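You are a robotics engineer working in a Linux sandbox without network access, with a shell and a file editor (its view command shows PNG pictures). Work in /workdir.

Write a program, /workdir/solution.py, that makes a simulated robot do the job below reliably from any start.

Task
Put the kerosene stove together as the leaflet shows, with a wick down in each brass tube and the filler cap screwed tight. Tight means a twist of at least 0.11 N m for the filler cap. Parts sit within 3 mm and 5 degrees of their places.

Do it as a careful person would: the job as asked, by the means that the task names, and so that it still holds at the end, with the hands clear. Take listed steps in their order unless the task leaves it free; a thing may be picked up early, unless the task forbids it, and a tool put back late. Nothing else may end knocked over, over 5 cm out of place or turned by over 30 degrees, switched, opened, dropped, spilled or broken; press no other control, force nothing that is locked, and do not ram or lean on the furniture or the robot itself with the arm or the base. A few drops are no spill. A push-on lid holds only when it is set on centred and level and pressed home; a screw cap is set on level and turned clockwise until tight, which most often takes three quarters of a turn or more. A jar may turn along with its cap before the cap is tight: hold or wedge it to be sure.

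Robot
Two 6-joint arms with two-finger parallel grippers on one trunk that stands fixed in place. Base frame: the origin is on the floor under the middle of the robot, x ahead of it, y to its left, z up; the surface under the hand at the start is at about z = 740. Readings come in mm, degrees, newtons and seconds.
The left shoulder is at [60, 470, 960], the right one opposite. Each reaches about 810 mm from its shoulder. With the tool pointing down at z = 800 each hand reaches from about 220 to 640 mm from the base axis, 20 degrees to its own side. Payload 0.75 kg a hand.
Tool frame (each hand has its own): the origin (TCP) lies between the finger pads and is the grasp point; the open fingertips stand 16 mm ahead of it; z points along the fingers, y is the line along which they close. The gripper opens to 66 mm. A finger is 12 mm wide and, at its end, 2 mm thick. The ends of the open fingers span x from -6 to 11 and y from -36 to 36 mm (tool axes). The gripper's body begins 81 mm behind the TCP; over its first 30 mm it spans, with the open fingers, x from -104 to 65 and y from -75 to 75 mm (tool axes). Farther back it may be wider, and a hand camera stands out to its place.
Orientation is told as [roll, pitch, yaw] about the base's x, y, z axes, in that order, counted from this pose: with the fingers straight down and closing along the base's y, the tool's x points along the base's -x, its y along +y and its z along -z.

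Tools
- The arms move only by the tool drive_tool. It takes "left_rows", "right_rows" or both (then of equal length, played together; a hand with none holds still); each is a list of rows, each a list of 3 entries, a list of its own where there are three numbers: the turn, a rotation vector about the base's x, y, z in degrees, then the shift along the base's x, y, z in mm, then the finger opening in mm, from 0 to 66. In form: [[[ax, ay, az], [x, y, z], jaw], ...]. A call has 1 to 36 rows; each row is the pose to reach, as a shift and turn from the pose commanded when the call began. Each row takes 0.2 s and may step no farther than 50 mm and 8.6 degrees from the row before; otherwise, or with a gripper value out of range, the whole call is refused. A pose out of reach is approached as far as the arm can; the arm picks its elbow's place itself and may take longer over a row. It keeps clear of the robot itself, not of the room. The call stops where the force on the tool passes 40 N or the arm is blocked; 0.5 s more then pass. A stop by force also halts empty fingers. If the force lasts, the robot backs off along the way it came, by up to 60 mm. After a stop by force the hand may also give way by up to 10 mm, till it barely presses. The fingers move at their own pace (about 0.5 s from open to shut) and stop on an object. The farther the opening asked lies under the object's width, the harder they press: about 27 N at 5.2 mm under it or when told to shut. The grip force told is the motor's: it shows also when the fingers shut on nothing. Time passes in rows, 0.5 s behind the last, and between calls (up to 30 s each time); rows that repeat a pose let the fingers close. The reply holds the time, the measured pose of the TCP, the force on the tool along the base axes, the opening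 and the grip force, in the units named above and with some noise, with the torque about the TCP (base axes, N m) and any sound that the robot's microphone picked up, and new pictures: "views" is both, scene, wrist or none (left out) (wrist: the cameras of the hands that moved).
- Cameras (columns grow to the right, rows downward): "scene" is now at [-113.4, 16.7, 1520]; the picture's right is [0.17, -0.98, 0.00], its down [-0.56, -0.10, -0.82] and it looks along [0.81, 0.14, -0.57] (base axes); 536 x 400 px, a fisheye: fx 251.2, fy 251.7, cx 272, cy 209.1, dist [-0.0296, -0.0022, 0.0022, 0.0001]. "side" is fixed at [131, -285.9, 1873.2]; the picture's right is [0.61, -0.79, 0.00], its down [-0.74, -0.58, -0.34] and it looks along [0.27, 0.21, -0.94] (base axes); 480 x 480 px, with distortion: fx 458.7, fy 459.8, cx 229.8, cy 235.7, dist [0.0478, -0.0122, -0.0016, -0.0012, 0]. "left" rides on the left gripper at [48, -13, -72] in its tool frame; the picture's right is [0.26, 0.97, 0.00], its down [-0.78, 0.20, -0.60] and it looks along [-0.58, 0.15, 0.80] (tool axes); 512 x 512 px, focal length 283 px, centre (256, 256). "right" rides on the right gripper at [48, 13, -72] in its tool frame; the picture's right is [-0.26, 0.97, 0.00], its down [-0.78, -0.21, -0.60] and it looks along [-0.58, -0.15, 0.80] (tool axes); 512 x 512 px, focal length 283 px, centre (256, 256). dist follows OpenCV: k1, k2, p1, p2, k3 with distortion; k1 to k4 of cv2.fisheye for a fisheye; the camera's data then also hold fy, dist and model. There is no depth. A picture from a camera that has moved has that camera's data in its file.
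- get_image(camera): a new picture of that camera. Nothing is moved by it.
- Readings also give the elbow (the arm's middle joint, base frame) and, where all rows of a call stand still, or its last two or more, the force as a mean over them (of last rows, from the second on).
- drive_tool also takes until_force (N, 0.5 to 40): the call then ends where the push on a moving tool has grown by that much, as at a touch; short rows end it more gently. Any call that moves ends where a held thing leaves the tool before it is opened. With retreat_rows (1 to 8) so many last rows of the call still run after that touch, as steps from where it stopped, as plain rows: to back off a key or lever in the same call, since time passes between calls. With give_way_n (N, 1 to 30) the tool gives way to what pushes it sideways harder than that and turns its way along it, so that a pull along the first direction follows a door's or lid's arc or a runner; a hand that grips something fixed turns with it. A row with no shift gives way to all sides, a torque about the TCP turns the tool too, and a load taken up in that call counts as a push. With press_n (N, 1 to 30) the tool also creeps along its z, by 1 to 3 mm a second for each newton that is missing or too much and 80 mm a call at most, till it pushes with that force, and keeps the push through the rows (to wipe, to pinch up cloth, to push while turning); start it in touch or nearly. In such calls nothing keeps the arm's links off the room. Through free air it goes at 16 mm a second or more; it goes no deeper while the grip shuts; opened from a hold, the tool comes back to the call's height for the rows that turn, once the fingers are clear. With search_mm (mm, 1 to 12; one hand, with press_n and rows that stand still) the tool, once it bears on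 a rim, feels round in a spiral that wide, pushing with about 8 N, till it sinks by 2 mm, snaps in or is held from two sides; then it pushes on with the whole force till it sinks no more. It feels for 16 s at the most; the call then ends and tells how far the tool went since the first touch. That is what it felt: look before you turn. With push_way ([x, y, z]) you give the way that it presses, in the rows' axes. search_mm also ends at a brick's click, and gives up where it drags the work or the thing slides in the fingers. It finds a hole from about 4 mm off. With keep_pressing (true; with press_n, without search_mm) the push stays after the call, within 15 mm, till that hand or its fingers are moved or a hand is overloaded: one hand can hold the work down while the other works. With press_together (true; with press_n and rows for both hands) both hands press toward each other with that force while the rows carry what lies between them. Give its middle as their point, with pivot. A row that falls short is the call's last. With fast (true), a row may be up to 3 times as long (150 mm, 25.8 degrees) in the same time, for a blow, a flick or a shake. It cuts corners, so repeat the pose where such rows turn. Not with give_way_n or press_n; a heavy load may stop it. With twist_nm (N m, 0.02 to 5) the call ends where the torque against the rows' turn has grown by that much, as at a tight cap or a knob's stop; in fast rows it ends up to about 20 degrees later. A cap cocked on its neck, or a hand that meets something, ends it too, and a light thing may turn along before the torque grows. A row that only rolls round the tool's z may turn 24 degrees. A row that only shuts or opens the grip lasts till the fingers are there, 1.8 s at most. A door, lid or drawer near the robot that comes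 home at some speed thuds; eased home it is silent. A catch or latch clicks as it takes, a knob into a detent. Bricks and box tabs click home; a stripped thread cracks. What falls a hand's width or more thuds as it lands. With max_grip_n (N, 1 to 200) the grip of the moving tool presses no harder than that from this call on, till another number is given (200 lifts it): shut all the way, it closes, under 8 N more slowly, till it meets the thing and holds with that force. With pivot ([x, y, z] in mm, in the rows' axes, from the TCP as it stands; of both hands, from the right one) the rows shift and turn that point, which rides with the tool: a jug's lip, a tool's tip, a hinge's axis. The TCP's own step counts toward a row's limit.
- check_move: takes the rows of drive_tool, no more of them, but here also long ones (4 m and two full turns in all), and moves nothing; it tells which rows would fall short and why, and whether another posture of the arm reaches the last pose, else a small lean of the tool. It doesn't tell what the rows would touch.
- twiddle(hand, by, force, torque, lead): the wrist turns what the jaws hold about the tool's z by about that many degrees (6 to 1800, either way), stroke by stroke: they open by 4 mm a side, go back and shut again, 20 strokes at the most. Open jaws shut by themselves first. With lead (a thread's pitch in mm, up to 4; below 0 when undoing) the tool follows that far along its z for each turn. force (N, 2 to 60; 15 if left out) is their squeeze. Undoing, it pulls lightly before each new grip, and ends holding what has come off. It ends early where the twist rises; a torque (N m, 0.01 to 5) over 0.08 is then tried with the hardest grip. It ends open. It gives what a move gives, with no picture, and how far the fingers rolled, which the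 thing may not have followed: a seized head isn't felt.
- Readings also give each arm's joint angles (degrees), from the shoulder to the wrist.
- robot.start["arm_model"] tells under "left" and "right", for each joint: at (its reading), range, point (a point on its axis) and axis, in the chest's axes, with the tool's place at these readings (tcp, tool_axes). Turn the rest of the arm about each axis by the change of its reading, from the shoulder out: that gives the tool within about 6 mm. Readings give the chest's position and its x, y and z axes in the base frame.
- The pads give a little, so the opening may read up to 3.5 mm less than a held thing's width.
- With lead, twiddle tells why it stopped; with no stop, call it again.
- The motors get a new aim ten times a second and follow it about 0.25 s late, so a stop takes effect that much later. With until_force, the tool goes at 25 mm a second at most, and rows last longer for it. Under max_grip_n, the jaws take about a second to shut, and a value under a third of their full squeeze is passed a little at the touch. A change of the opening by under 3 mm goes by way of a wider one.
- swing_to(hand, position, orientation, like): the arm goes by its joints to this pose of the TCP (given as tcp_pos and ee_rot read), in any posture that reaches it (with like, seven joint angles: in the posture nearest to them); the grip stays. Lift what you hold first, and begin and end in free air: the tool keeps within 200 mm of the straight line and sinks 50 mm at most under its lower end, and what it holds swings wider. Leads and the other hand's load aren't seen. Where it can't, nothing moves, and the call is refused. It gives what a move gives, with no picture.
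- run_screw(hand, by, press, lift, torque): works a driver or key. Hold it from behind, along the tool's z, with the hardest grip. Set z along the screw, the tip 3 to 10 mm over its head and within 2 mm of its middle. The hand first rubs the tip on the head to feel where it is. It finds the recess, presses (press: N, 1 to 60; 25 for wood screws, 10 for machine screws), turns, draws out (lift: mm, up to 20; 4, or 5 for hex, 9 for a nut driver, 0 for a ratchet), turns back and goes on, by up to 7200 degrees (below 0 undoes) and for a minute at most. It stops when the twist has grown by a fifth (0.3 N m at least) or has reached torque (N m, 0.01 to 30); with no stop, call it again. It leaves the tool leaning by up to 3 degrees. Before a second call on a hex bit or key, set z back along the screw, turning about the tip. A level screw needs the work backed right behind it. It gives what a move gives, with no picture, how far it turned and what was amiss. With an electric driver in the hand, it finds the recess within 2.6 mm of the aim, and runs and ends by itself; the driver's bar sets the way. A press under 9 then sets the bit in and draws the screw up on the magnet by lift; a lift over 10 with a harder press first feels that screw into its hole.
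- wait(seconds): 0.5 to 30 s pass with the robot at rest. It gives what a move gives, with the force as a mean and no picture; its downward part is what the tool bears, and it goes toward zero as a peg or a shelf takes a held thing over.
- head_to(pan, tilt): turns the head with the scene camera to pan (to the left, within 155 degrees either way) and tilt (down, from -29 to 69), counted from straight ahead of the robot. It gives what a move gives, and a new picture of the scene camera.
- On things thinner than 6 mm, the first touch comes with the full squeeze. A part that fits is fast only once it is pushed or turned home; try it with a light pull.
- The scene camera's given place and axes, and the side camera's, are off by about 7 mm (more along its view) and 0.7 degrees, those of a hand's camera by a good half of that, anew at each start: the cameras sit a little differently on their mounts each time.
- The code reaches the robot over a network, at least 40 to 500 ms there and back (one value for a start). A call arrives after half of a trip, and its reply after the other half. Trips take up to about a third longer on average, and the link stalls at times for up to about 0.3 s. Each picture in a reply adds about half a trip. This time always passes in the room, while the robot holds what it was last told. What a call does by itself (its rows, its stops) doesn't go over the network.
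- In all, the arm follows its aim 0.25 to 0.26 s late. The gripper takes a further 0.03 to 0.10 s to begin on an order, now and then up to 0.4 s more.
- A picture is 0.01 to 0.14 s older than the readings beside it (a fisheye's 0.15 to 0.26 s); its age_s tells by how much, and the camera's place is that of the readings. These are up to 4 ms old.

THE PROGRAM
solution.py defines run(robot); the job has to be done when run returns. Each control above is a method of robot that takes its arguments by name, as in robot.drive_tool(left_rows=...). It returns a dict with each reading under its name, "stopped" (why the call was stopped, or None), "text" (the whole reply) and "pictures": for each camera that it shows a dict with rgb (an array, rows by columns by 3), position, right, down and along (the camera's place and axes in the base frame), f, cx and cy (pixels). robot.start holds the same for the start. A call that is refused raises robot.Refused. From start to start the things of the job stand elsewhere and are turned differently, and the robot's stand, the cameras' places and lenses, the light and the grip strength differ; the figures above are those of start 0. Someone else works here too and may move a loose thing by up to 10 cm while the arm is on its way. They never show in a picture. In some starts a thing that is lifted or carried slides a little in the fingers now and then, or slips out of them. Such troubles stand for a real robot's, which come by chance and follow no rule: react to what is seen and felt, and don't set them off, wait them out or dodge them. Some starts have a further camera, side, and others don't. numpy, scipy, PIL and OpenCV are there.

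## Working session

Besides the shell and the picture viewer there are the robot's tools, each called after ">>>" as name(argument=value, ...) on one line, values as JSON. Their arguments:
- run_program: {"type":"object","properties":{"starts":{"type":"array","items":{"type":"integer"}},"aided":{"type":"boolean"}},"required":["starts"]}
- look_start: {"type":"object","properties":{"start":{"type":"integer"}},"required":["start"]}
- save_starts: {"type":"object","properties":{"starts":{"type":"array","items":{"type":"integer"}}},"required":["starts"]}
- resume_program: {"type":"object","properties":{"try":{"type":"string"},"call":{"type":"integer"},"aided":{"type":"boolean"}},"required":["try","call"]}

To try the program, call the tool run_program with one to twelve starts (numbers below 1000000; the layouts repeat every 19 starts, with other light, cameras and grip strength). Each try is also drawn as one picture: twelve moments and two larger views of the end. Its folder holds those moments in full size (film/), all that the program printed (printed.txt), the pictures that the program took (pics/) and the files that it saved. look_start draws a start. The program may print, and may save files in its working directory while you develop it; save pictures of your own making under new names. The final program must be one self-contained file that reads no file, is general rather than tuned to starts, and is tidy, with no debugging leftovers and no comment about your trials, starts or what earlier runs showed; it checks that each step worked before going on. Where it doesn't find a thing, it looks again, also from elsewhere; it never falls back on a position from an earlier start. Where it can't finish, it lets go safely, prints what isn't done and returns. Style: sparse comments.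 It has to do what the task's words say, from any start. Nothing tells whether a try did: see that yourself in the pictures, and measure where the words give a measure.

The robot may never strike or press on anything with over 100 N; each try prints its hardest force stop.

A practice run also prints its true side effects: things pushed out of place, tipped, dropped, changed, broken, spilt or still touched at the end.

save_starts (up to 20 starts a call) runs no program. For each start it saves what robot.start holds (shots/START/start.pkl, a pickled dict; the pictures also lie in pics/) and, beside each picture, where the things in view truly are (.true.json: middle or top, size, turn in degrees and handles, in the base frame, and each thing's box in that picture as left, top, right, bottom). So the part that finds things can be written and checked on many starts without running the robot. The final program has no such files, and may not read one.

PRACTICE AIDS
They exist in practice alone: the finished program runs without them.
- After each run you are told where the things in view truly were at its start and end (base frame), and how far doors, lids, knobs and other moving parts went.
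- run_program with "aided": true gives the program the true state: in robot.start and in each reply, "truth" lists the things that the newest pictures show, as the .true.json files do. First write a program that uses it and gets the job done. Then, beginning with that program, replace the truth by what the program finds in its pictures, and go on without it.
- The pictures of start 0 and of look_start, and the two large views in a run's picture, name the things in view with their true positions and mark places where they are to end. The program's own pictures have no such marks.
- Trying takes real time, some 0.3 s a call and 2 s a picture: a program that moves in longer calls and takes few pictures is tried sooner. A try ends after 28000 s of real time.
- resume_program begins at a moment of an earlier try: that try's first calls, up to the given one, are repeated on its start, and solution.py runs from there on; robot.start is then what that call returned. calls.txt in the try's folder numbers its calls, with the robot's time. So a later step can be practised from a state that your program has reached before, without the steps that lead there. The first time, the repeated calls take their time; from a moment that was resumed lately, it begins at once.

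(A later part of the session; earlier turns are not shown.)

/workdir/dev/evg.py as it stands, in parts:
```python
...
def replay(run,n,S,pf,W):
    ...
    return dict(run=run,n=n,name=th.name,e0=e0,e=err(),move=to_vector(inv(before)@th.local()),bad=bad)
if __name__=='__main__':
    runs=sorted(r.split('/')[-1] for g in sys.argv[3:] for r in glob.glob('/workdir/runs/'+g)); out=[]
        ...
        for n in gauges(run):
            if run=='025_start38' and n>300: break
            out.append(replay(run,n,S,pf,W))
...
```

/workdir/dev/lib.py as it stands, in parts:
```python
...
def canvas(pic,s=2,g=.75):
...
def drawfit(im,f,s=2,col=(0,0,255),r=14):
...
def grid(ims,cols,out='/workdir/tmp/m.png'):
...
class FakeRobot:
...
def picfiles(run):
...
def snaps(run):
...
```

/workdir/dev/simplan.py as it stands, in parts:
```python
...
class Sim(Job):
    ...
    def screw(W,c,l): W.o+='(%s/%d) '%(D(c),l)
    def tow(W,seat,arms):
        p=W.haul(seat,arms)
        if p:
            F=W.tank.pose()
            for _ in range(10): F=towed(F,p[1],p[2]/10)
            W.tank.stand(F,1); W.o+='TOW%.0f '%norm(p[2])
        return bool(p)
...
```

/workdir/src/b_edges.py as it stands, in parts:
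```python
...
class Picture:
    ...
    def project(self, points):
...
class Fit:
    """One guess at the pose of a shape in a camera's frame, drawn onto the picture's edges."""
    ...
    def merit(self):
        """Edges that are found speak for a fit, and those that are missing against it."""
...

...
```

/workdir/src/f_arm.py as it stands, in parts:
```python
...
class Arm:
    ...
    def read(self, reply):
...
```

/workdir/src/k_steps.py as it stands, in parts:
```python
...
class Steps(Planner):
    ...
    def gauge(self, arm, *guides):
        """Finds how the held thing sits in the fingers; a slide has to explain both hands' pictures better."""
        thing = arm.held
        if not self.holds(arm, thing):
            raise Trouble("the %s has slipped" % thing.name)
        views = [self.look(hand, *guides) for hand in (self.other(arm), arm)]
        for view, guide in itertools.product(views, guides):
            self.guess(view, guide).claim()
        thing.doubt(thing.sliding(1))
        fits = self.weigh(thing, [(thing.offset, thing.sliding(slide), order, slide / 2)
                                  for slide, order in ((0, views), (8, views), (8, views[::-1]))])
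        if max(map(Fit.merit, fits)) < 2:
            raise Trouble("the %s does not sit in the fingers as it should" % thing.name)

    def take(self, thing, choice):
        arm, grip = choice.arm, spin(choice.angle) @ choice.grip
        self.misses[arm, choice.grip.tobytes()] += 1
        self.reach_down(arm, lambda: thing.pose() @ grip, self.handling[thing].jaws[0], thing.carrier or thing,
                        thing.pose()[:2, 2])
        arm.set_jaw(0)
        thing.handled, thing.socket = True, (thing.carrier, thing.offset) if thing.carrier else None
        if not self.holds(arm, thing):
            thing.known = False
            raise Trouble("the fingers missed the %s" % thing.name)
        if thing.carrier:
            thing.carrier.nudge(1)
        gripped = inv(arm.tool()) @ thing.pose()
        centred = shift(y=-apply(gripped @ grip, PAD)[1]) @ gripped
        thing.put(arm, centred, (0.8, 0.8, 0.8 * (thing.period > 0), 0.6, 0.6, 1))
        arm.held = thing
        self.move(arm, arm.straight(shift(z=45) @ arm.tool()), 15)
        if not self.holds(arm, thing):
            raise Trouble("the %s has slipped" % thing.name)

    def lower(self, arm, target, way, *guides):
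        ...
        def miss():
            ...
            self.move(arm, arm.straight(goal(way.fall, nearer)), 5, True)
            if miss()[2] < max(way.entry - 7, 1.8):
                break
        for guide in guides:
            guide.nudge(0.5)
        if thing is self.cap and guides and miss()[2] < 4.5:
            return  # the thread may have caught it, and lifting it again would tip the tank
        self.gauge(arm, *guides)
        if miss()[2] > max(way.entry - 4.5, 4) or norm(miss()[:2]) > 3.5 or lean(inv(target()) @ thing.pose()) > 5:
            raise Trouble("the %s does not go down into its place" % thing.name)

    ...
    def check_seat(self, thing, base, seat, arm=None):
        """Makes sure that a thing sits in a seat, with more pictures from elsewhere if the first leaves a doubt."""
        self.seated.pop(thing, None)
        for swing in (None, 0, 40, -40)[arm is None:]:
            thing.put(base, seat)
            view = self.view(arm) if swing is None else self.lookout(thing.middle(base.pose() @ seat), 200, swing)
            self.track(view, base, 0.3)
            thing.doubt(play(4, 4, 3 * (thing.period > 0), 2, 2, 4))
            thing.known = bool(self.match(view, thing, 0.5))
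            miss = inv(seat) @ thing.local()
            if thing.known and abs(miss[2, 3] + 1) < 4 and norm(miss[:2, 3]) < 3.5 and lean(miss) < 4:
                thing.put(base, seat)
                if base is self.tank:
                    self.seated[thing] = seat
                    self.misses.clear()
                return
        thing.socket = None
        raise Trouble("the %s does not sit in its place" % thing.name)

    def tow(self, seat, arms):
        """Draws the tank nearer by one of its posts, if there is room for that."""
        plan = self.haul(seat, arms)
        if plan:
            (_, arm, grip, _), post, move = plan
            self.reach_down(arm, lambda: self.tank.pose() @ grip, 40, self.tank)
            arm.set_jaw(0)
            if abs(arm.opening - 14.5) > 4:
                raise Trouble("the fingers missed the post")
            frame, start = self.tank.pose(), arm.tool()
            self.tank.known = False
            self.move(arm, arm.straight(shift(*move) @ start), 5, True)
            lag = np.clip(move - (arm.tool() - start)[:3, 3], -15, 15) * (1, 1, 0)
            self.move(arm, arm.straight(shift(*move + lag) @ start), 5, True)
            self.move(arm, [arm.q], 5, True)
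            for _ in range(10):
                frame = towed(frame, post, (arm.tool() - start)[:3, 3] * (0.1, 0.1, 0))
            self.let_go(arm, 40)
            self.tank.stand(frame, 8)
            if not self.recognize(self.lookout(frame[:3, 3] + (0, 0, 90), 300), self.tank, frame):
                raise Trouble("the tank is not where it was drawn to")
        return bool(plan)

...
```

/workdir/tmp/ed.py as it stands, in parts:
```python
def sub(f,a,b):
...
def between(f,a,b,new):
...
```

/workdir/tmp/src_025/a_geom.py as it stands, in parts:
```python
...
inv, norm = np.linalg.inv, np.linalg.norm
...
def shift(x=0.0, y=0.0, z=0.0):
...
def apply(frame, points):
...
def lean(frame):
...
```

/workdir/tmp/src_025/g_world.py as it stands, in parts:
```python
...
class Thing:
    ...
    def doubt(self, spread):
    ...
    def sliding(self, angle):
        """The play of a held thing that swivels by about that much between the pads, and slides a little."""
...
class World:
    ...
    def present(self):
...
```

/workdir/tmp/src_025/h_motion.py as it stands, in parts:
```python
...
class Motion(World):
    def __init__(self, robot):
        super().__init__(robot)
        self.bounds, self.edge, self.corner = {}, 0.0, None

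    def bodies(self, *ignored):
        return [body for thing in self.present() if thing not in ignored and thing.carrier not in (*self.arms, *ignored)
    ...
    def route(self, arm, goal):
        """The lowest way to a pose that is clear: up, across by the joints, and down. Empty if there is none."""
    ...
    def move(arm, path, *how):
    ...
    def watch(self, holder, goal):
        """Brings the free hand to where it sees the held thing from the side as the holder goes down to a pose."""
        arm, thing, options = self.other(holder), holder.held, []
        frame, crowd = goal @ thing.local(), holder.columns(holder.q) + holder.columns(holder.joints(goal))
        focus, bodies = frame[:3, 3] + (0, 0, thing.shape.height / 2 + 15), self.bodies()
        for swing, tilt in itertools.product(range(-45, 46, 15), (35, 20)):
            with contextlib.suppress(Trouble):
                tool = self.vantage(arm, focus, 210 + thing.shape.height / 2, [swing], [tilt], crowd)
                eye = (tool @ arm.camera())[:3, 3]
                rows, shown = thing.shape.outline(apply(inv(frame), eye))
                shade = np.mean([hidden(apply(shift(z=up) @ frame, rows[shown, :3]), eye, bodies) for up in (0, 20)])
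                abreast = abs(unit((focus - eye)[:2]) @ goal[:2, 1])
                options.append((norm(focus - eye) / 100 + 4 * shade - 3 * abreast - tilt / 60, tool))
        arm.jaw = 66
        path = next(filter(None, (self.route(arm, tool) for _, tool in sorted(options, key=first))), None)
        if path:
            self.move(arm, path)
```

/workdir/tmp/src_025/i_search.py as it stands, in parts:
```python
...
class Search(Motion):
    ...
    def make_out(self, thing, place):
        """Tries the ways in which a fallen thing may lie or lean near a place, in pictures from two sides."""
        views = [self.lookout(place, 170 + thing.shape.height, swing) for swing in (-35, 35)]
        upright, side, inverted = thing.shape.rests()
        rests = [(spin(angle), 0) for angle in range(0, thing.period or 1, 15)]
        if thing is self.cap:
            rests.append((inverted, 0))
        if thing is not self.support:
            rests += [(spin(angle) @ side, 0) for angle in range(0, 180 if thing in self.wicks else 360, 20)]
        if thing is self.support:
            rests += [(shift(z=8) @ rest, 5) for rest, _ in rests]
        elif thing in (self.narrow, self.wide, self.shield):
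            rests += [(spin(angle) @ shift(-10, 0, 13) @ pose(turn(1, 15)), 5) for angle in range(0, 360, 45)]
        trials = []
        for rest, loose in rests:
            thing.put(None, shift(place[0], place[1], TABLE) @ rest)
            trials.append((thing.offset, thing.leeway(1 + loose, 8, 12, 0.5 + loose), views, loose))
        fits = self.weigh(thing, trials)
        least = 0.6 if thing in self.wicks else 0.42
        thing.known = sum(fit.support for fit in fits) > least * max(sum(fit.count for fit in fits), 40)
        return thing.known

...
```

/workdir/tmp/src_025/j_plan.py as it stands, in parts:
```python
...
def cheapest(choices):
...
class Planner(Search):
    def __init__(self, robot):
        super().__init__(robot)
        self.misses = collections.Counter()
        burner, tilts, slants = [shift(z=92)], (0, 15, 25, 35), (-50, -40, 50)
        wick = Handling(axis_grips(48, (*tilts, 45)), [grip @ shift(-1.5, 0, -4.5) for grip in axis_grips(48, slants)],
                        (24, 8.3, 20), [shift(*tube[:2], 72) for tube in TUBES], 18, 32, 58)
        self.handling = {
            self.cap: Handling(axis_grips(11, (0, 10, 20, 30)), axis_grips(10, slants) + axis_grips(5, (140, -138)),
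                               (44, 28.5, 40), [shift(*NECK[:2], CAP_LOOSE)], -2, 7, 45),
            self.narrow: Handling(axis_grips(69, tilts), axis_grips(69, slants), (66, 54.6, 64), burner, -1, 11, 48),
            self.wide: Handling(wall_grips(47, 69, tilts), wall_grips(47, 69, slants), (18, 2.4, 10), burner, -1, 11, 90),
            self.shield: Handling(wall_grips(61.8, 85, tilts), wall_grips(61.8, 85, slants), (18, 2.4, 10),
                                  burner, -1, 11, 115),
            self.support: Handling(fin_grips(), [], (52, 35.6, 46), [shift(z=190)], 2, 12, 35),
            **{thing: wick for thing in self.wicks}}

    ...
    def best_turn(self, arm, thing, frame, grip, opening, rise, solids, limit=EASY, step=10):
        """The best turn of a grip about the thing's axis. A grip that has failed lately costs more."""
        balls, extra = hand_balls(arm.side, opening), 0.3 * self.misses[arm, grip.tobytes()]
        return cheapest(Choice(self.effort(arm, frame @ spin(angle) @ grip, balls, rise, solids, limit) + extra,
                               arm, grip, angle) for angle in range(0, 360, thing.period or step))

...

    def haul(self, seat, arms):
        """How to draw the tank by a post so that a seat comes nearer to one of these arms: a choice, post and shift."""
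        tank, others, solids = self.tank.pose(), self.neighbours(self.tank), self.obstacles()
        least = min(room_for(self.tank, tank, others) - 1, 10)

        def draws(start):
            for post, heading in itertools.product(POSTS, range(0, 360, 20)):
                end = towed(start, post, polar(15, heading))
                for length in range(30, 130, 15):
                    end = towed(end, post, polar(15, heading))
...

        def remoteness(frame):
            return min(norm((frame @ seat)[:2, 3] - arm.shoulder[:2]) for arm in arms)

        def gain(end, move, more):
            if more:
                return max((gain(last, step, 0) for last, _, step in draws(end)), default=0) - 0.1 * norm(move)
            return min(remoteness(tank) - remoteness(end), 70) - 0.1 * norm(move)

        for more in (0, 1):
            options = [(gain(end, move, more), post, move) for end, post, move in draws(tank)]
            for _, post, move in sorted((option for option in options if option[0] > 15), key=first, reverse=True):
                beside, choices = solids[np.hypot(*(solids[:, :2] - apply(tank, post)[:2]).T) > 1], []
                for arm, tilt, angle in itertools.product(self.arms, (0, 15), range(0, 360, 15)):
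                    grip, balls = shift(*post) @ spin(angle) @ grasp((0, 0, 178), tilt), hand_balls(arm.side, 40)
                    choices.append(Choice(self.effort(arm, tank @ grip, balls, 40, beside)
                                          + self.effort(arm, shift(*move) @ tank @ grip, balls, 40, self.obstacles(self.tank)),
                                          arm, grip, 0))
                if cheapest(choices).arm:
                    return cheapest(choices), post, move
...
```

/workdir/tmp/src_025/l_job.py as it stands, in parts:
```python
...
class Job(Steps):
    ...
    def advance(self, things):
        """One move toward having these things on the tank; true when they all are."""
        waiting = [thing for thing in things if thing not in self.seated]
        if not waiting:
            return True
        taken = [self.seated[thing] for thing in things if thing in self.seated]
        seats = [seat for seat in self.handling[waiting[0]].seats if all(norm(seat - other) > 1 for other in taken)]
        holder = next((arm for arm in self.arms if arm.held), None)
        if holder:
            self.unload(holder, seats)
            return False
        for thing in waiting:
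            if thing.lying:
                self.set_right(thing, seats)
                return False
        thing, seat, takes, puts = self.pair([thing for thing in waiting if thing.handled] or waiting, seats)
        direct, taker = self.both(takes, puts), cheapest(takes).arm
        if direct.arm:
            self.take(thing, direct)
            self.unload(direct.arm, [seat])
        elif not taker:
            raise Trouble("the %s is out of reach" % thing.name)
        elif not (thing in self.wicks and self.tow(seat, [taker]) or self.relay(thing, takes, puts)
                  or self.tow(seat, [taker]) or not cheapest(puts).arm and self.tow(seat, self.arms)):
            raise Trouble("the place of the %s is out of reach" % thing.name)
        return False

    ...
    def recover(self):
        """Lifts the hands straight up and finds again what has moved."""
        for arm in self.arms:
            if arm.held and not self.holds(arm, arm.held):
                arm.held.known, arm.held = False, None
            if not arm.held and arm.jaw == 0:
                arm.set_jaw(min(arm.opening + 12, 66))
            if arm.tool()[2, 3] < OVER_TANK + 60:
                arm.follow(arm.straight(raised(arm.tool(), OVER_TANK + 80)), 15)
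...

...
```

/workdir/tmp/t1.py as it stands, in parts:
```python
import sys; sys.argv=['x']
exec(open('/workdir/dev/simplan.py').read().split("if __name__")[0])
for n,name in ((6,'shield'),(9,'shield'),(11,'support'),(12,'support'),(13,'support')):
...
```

```bash
cd /workdir; cat > tmp/t5.py <<'E'
exec(open('/workdir/dev/evg.py').read().split("if __name__")[0])
_w=World.weigh; ims=[]
def weigh(W,th,tr):
    f=_w(W,th,tr); print([(round(x.score,2),x.count,round(x.merit(),1)) for x in f])
    for x in f:
        im=canvas(x.picture,4); c=cv2.resize(np.abs(x.picture.claimed).sum(2),None,fx=4,fy=4,interpolation=0)>0; im[c]=im[c]*.7+np.array([0,76,0]); drawfit(im,x,4,r=24)
        u=(x.picture.project(apply(x.frame,[(0,0,35)]))[0]*4).astype(int); w=250; im=cv2.copyMakeBorder(im,w,w,w,w,0); ims.append(cv2.resize(im[u[1]:u[1]+2*w,u[0]:u[0]+2*w],(400,400)))
    return f
World.weigh=weigh
for run,n in (('025_start38',242),('025_start50',390),('025_start55',364),('025_start54',569)):
    replay(run,n,snaps(run),picfiles(run),Job(FakeRobot(int(run.split('start')[1])%19)))
grid(ims,4)
E
python3 tmp/t5.py
```

```text
[(0.49, 9, 1.3), (0.57, 9, 2.0)]
[(0.37, 10, 0.2), (0.48, 13, 1.7)]
[(0.33, 10, -0.2), (0.47, 12, 1.4)]
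[(0.34, 9, -0.1), (0.0, 0, 0.0)]
```

View /workdir/tmp/m.png

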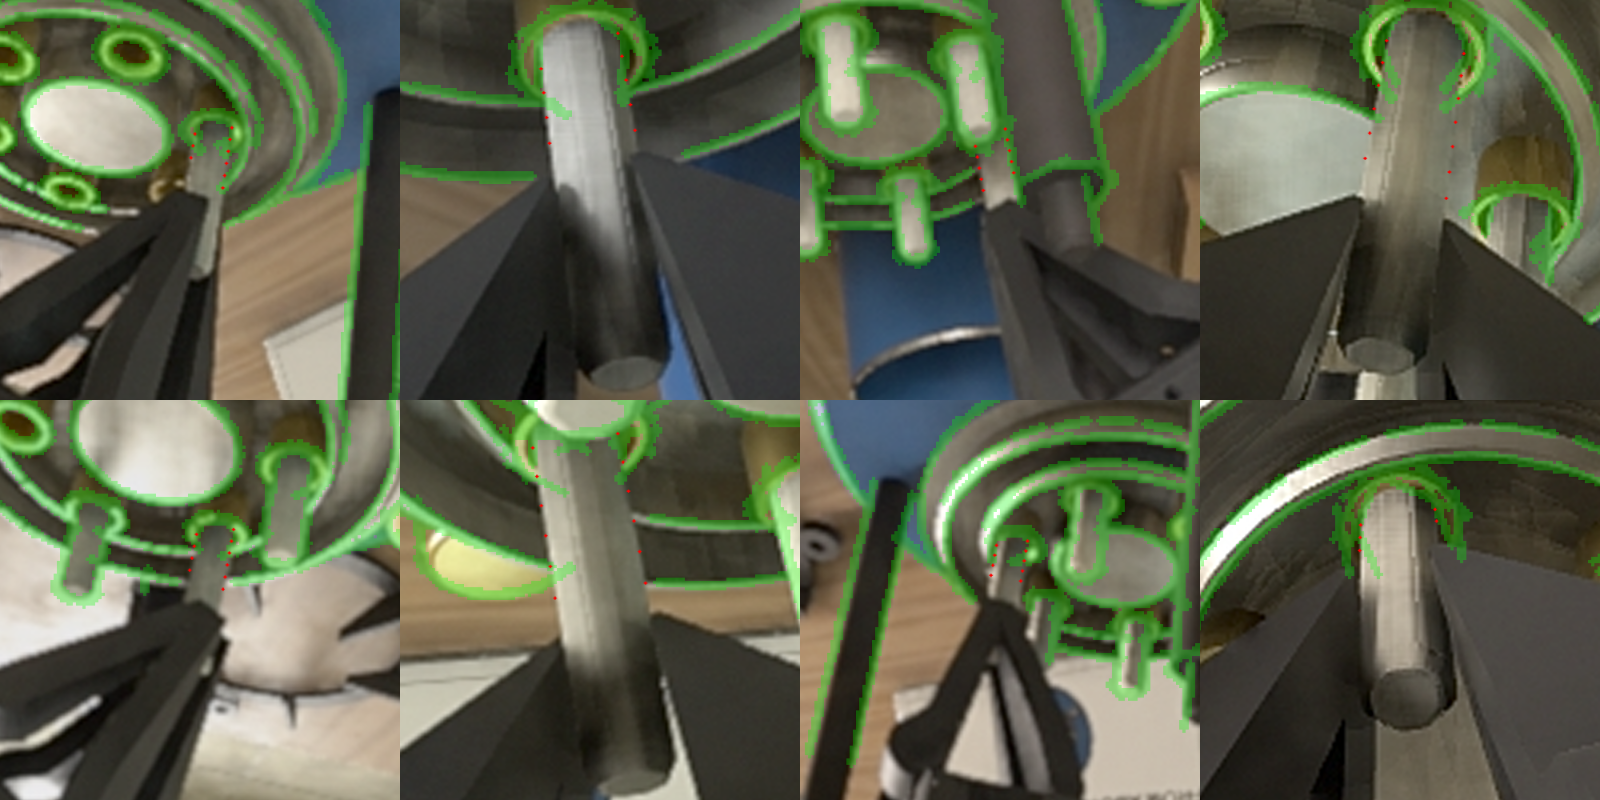

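```bash
cd /workdir; python3 - <<'E'
exec(open('/workdir/tmp/ed.py').read())
sub('k_steps.py',"        if max(map(Fit.merit, fits)) < 2:","        if sum(fit.count for fit in fits) > 32 and max(map(Fit.merit, fits)) < 1:")
sub('k_steps.py',"norm(miss()[:2]) > 3.5 or lean(inv(target())","norm(miss()[:2]) > 6 or lean(inv(target())")
sub('j_plan.py',"        self.misses = collections.Counter()\n","")
sub('h_motion.py',"        self.bounds, self.edge, self.corner = {}, 0.0, None\n","""        self.bounds, self.edge, self.corner = {}, 0.0, None
        self.tried = collections.Counter()  # grips and viewpoints used since the last success; they cost more
""")
sub('j_plan.py',"0.3 * self.misses[arm, grip.tobytes()]","0.3 * self.tried[arm, grip.tobytes()]")
sub('j_plan.py'," A grip that has failed lately costs more.","")
sub('k_steps.py',"self.misses[arm, choice","self.tried[arm, choice")
sub('k_steps.py',"self.misses.clear()","self.tried.clear()")
between('h_motion.py',"                options.append((norm(focus - eye) / 100",None,"""                cost = norm(focus - eye) / 100 + 4 * shade - 3 * abreast - tilt / 60 + self.tried[arm, swing]
                options.append((cost, swing, tool))
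        arm.jaw = 66
        for _, swing, tool in sorted(options, key=first):
            path = self.route(arm, tool)
            if path:
                self.tried[arm, swing] += 1
                return self.move(arm, path)


""")
sub('l_job.py',"""                arm.held.known, arm.held = False, None
""","""                arm.held.known, arm.held = False, None
            if arm.held:
                arm.held.doubt(arm.held.sliding(4))
""")
sub('i_search.py',"""        thing.known = sum(fit.support for fit in fits) > least * max(sum(fit.count for fit in fits), 40)
""","""        twin = any(norm(thing.place - wick.place) < 8 for wick in self.present() if wick in self.wicks and wick is not thing)
        thing.known = not twin and sum(fit.support for fit in fits) > least * max(sum(fit.count for fit in fits), 40)
""")
sub('j_plan.py','''    def haul(self, seat, arms):
        """How to draw the tank by a post so that a seat comes nearer to one of these arms: a choice, post and shift."""''',
'''    def haul(self, seat, teams):
        """How to draw the tank by a post so that a seat comes nearer to a team of arms: a choice, post and shift."""''')
between('j_plan.py',"        def remoteness(frame):","            for _, post, move in sorted(","""        def remoteness(frame, arms):
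            return min(norm((frame @ seat)[:2, 3] - arm.shoulder[:2]) for arm in arms)

        def gain(end, arms, more):
            if more:
                return max((gain(last, arms, 0) - 0.1 * norm(move) for last, _, move in draws(end)), default=0)
            return min(remoteness(tank, arms) - remoteness(end, arms), 70)

        for more, team in itertools.product((0, 1), teams):
            options = [(gain(end, team, more) - 0.1 * norm(move), post, move) for end, post, move in draws(tank)]
""")
sub('k_steps.py',"def tow(self, seat, arms):","def tow(self, seat, *teams):")
sub('k_steps.py',"plan = self.haul(seat, arms)","plan = self.haul(seat, teams)")
sub('l_job.py',"or self.tow(seat, [taker]) or not cheapest(puts).arm and self.tow(seat, self.arms)):","or self.tow(seat, [taker], [taker] if cheapest(puts).arm else self.arms)):")
s=open('dev/simplan.py').read().replace("def tow(W,seat,arms):","def tow(W,seat,*arms):"); open('dev/simplan.py','w').write(s)
E
(timeout 560 python3 dev/simplan.py 16,18,4 > tmp/sp0.txt 2>&1 &  timeout 560 python3 dev/simplan.py 17,13,7,16 tank > tmp/sp1.txt 2>&1; wait); cat tmp/sp0.txt tmp/sp1.txt
```

```text
16  (478,-130) | | l10S(385,0)>r10 TOW60 (r0/40) | r15 r25 r15 r25 r0 r15 | r0 | l0S(295,-75)>r0 | l25S(430,30)>r15 | r0  57 
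18  (576,-24) | | r20 (r30/60) | l45 TOW75 l35 l45 l45 l45 l35 | l35 | l35 | TOW75 l35 | r25  40 
 4  (524,-48) | | r0S(355,-60)>l30 TOW75 (l20/50) | l35 l35 l15 l25 l25 l15 | r25 | l35 | l35 | r25  53 
17 tank (547,-120) | | TOW90 r10 TOW120 (r0/40) | r35 r25 l35 l25 l35 l25 | r0 | l35 | l35 | r0  42 
```

```bash
cd /workdir && wc -l src/*.py && ls runs | tail -5 && cat dev/simplan.py && cat src/j_plan.py
```

```text
  139 src/a_geom.py
  281 src/b_edges.py
   76 src/c_shapes.py
   70 src/d_hand.py
   52 src/e_filter.py
  157 src/f_arm.py
  166 src/g_world.py
  121 src/h_motion.py
  156 src/i_search.py
  185 src/j_plan.py
  203 src/k_steps.py
  144 src/l_job.py
 1750 total
025_start51
025_start52
025_start54
025_start55
025_start56
exec(open('/workdir/dev/lib.py').read())
sys.path.insert(0,'/workdir/dev'); import lay
def D(c): return '%s%.0f'%(c.arm.name[0],180-lean(c.grip))
class Sim(Job):
    o=''
    def take(W,th,c): W.o+=D(c); th.handled=True; th.put(c.arm,inv(spin(c.angle)@c.grip),[0]*6); c.arm.held=th
    def set_in(W,arm,seat,angle):
        th=arm.held; way=W.handling[th]; g=lambda h:shift(z=h)@W.tank.pose()@seat@spin(angle)@inv(th.local()); o=W.other(arm)
        o.q=o.joints(pointing((330,-o.side*520,1080),0,10)); arm.q=arm.joints(g(way.rise)); W.watch(arm,g(way.fall)); T=o.tool(); e=(T@o.camera())[:3,3]-(g(way.fall)@th.local())[:3,3]
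        W.o+='[%.0f %.1f t%.0f] '%(norm(e),abs(unit(e[:2])@g(0)[:2,1]),180-lean(T)); W.park(o); W.park(arm); th.put(W.tank,seat,[0]*6); arm.held=None; W.seated[th]=seat
    def set_aside(W,arm,spot): W.o+='S(%.0f,%.0f)>'%tuple(spot[:2,3]); arm.held.stand(spot,1); arm.held=None
    def screw(W,c,l): W.o+='(%s/%d) '%(D(c),l)
    def tow(W,seat,*arms):
        p=W.haul(seat,arms)
        if p:
            F=W.tank.pose()
            for _ in range(10): F=towed(F,p[1],p[2]/10)
            W.tank.stand(F,1); W.o+='TOW%.0f '%norm(p[2])
        return bool(p)
    def move(W,arm,path,*h):
        if not path: raise Trouble('no way')
        arm.q=path[-1]
    def survey(W):
        W.corner = np.min([(x - r, y - r) for x, y, r, _, _, _ in W.bodies()], 0)
        return True
    def recover(W): pass
    def withdraw(W): pass
    def persist(W,step): W.o+='| '; Job.persist(W,step)
def setup(n,seed=None,which='tank'):
    W=Sim(FakeRobot(n)); W.robot.Refused=KeyError; tr={NAMES[k]:truepose(t) for k,t in lay.truth(n).items() if k in NAMES}
    for k,T in tr.items(): getattr(W,k).stand(T,1)
    W.fence()
    if seed is not None:
        rng=np.random.default_rng(seed); th=getattr(W,which); T=th.pose()
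        for _ in range(200):
            F=shift(*polar(rng.uniform(50,100),rng.uniform(0,360)))@T@spin(rng.uniform(-20,20))
            if room_for(th,F,W.bodies(th)+list(W.bounds.values()))>8 and F[0,3]>240: th.stand(F,1); break
    return W
if __name__=='__main__':
    import io,contextlib
    for n in map(int,sys.argv[1].split(',')):
        for which in (sys.argv[2:] or [None]):
            t=time.time(); W=setup(n,n*100+len(which) if which else None,which); p=getattr(W,which or 'tank').place
            with contextlib.redirect_stdout(io.StringIO()) as b: W.work()
            print('%2d'%n,which or '','(%.0f,%.0f)'%tuple(p[:2]),re.sub(r'\[.*?\]','',W.o),round(time.time()-t),'' if 'together' in b.getvalue() else b.getvalue().split('\n')[0],flush=True)
# ---------------------------------------------------------------- which hand, and how

EASY, POSSIBLE = 0.9, 1.15
CAP_LOOSE, CAP_HOME, CAP_PITCH = 65.0, 59.0, 2.0

# grips, slants: tool poses in the part's frame, for when it stands and for when it lies.
# jaws: the openings to go round it, while holding it, and to let it go.
# fall, entry, rise: the heights over a seat at which it is let go, leaves its guide, and clears all else.
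Handling = collections.namedtuple("Handling", "grips slants jaws seats fall entry rise")
Choice = collections.namedtuple("Choice", "cost arm grip angle")
NO_CHOICE = Choice(math.inf, None, None, 0)


def cheapest(choices):
    return min([NO_CHOICE, *choices], key=lambda choice: choice.cost)


def grasp(point, tilt):
    return pointing(point, 0, tilt) @ shift(*-PAD)


def axis_grips(height, tilts):
    return [grasp((0, 0, height), tilt) for tilt in tilts]


def wall_grips(radius, height, tilts):
    return [grasp((0, side * radius, height), tilt) @ shift(x=-tilt / 20) for tilt in tilts for side in (1, -1)]


def fin_grips():
    return [spin(fin - 90 * side) @ grasp((0, side * 60, 9.2 + tilt / 12), tilt) @ shift(x=-tilt / 12)
            for tilt in (0, 12, 25) for side in (1, -1) for fin in (30, 90)]


def towed(frame, post, step):
    """Where the tank slides to when one post is drawn a short way."""
    lever = frame[:3, :3] @ post
    swing = np.cross(lever, step) / (107 ** 2 + lever @ lever)
    return shift(*step - np.cross(swing, lever)) @ frame @ spin(math.degrees(swing[2]))


class Planner(Search):
    def __init__(self, robot):
        super().__init__(robot)
        burner, tilts, slants = [shift(z=92)], (0, 15, 25, 35), (-50, -40, 50)
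        wick = Handling(axis_grips(48, (*tilts, 45)), [grip @ shift(-1.5, 0, -4.5) for grip in axis_grips(48, slants)],
                        (24, 8.3, 20), [shift(*tube[:2], 72) for tube in TUBES], 18, 32, 58)
        self.handling = {
            self.cap: Handling(axis_grips(11, (0, 10, 20, 30)), axis_grips(10, slants) + axis_grips(5, (140, -138)),
                               (44, 28.5, 40), [shift(*NECK[:2], CAP_LOOSE)], -2, 7, 45),
            self.narrow: Handling(axis_grips(69, tilts), axis_grips(69, slants), (66, 54.6, 64), burner, -1, 11, 48),
            self.wide: Handling(wall_grips(47, 69, tilts), wall_grips(47, 69, slants), (18, 2.4, 10), burner, -1, 11, 90),
            self.shield: Handling(wall_grips(61.8, 85, tilts), wall_grips(61.8, 85, slants), (18, 2.4, 10),
                                  burner, -1, 11, 115),
            self.support: Handling(fin_grips(), [], (52, 35.6, 46), [shift(z=190)], 2, 12, 35),
            **{thing: wick for thing in self.wicks}}

    @staticmethod
    def effort(arm, tool, balls, rise, solids, limit=EASY):
        """How hard it is for a hand to come straight down to a pose; infinite where it should not try."""
        if norm(apply(tool, (0, 0, -HAND)) - arm.shoulder) > REACH + 25:
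            return math.inf
        strain = max(arm.strain(tool), arm.strain(shift(z=rise) @ tool))
        if strain > limit:
            return math.inf
        squeeze = max(0, 12 - min(clearance(shift(z=h) @ tool, balls, solids) for h in (0, rise / 3, rise))) / 10
        twist = abs(wrap(bearing(-tool[:3, 0]) - bearing(tool[:3, 3] - arm.shoulder)))
        tilt = 180 - lean(tool)
        return strain ** 2 + squeeze ** 2 + twist / 1000 + tilt / 120 if squeeze < limit else math.inf

    def best_turn(self, arm, thing, frame, grip, opening, rise, solids, limit=EASY, step=10):
        """The best turn of a grip about the thing's axis."""
        balls, extra = hand_balls(arm.side, opening), 0.3 * self.tried[arm, grip.tobytes()]
        return cheapest(Choice(self.effort(arm, frame @ spin(angle) @ grip, balls, rise, solids, limit) + extra,
                               arm, grip, angle) for angle in range(0, 360, thing.period or step))

    def turn_at(self, arm, thing, seat, grip, solids, limit=EASY):
        way = self.handling[thing]
        return self.best_turn(arm, thing, shift(z=way.fall) @ seat, grip, way.jaws[2], way.rise - way.fall, solids, limit)

    def ways_to_take(self, thing, frame):
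        """The best turn for each hand and grip, for a thing standing at this pose."""
        way, solids = self.handling[thing], self.obstacles(thing)
        return [self.best_turn(arm, thing, frame, grip, way.jaws[0], 45, solids)
                for arm in self.arms for grip in way.grips]

    def ways_to_seat(self, thing, seat):
        frame, solids = self.tank.pose() @ seat, self.obstacles(thing)
        return [self.turn_at(arm, thing, frame, grip, solids) for arm in self.arms for grip in self.handling[thing].grips]

    @staticmethod
    def both(takes, puts):
        """The best of the ways to take a thing that also serve to put it down."""
        return cheapest(take._replace(cost=take.cost + put.cost) for take, put in zip(takes, puts))

    def pair(self, things, seats):
        """The next thing and its seat, with the ways to take and to seat it; the hardest seat goes first."""
        takes = [self.ways_to_take(thing, thing.pose()) for thing in things]
        puts = [self.ways_to_seat(things[0], seat) for seat in seats]
        costs = np.array([[min(self.both(take, put).cost, 9 + min(cheapest(take).cost, 9) + min(cheapest(put).cost, 9))
                           for put in puts] for take in takes])
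        i, k = min(zip(*linear_sum_assignment(costs)),
                   key=lambda at: costs[at] if costs[at] >= 9 else -cheapest(puts[at[1]]).cost)
        return things[i], seats[k], takes[i], puts[k]

    def way_to_right(self, thing, seats):
        """How to take a lying thing so that a quarter turn of the hand rights it, and which end then is its top."""
        way, solids, options = self.handling[thing], self.obstacles(thing), []
        ends = thing.shape.rests()[::2] if thing in self.wicks else [np.eye(4)]
        for arm, grip in itertools.product(self.arms, way.slants):
            onward = min(self.turn_at(arm, thing, self.tank.pose() @ seat, grip, solids).cost for seat in seats)
            for end in ends:
                choice = self.best_turn(arm, thing, thing.pose() @ end, grip, way.jaws[0], 45, solids, POSSIBLE,
                                        10 if lean(thing.pose()) > 135 else 180)
                if grip[2, 2] < 0 or lean(thing.pose()) > 135:
                    options.append((choice._replace(cost=choice.cost + min(onward, 3)), end))
        return min(options, key=lambda option: option[0].cost, default=(NO_CHOICE, None))

    def stopover(self, thing, arrival, puts):
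        """A free spot on the table where a thing can change hands or grip, and the way to bring it there."""
        others = self.neighbours(thing)
        spots = [shift(x, y, TABLE) for x in range(295, 570, 15) for y in range(-360, 361, 15)]
        rooms = [room_for(thing, spot, others) for spot in spots]
        ranks = [max(norm(spot[:3, 3] - arm.shoulder) for arm in self.arms) - 3 * min(room, 60)
                 for spot, room in zip(spots, rooms)]
        best, tried = (NO_CHOICE, None), []
        for i in np.argsort(ranks):
            if rooms[i] > 12 and len(tried) < 8 and all(norm(spots[i] - spot) > 45 for spot in tried):
                tried.append(spots[i])
                there = self.ways_to_take(thing, spots[i])
                way_in = arrival(spots[i], there)
                onward = (self.both(there, puts) if puts else cheapest(there)).cost
                way_in = way_in._replace(cost=way_in.cost + onward + 5 / min(rooms[i], 50))
                best = min(best, (way_in, spots[i]), key=lambda option: option[0].cost)
        return best

    def strokes(self):
        """How to turn the cap: a choice whose angle begins a stroke, and the stroke's length."""
        best, solids = (NO_CHOICE, 0), self.obstacles(self.cap)
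        frame = self.tank.pose() @ shift(*NECK[:2], 61)
        for arm, grip in itertools.product(self.arms, self.handling[self.cap].grips):
            balls = hand_balls(arm.side, 40)
            costs = [self.effort(arm, frame @ spin(angle) @ grip, balls, 20, solids) for angle in range(0, 360, 10)]
            for start, steps in itertools.product(range(36), range(2, 7)):
                cost = max(costs[start - k] for k in range(steps + 1)) + 7 / steps + (steps < 4)
                if cost < best[0].cost:
                    best = Choice(cost, arm, grip, 10 * start), 10 * steps
        return best

    def haul(self, seat, teams):
        """How to draw the tank by a post so that a seat comes nearer to a team of arms: a choice, post and shift."""
        tank, others, solids = self.tank.pose(), self.neighbours(self.tank), self.obstacles()
        least = min(room_for(self.tank, tank, others) - 1, 10)

        def draws(start):
            for post, heading in itertools.product(POSTS, range(0, 360, 20)):
                end = towed(start, post, polar(15, heading))
                for length in range(30, 130, 15):
                    end = towed(end, post, polar(15, heading))
                    if room_for(self.tank, end, others) < least:
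                        break
                    yield end, post, polar(length, heading)

        def remoteness(frame, arms):
            return min(norm((frame @ seat)[:2, 3] - arm.shoulder[:2]) for arm in arms)

        def gain(end, arms, more):
            if more:
                return max((gain(last, arms, 0) - 0.1 * norm(move) for last, _, move in draws(end)), default=0)
            return min(remoteness(tank, arms) - remoteness(end, arms), 70)

        for more, team in itertools.product((0, 1), teams):
            options = [(gain(end, team, more) - 0.1 * norm(move), post, move) for end, post, move in draws(tank)]
            for _, post, move in sorted((option for option in options if option[0] > 15), key=first, reverse=True):
                beside, choices = solids[np.hypot(*(solids[:, :2] - apply(tank, post)[:2]).T) > 1], []
                for arm, tilt, angle in itertools.product(self.arms, (0, 15), range(0, 360, 15)):
                    grip, balls = shift(*post) @ spin(angle) @ grasp((0, 0, 178), tilt), hand_balls(arm.side, 40)
                    choices.append(Choice(self.effort(arm, tank @ grip, balls, 40, beside)
                                          + self.effort(arm, shift(*move) @ tank @ grip, balls, 40, self.obstacles(self.tank)),
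                                          arm, grip, 0))
                if cheapest(choices).arm:
                    return cheapest(choices), post, move
        return None
```

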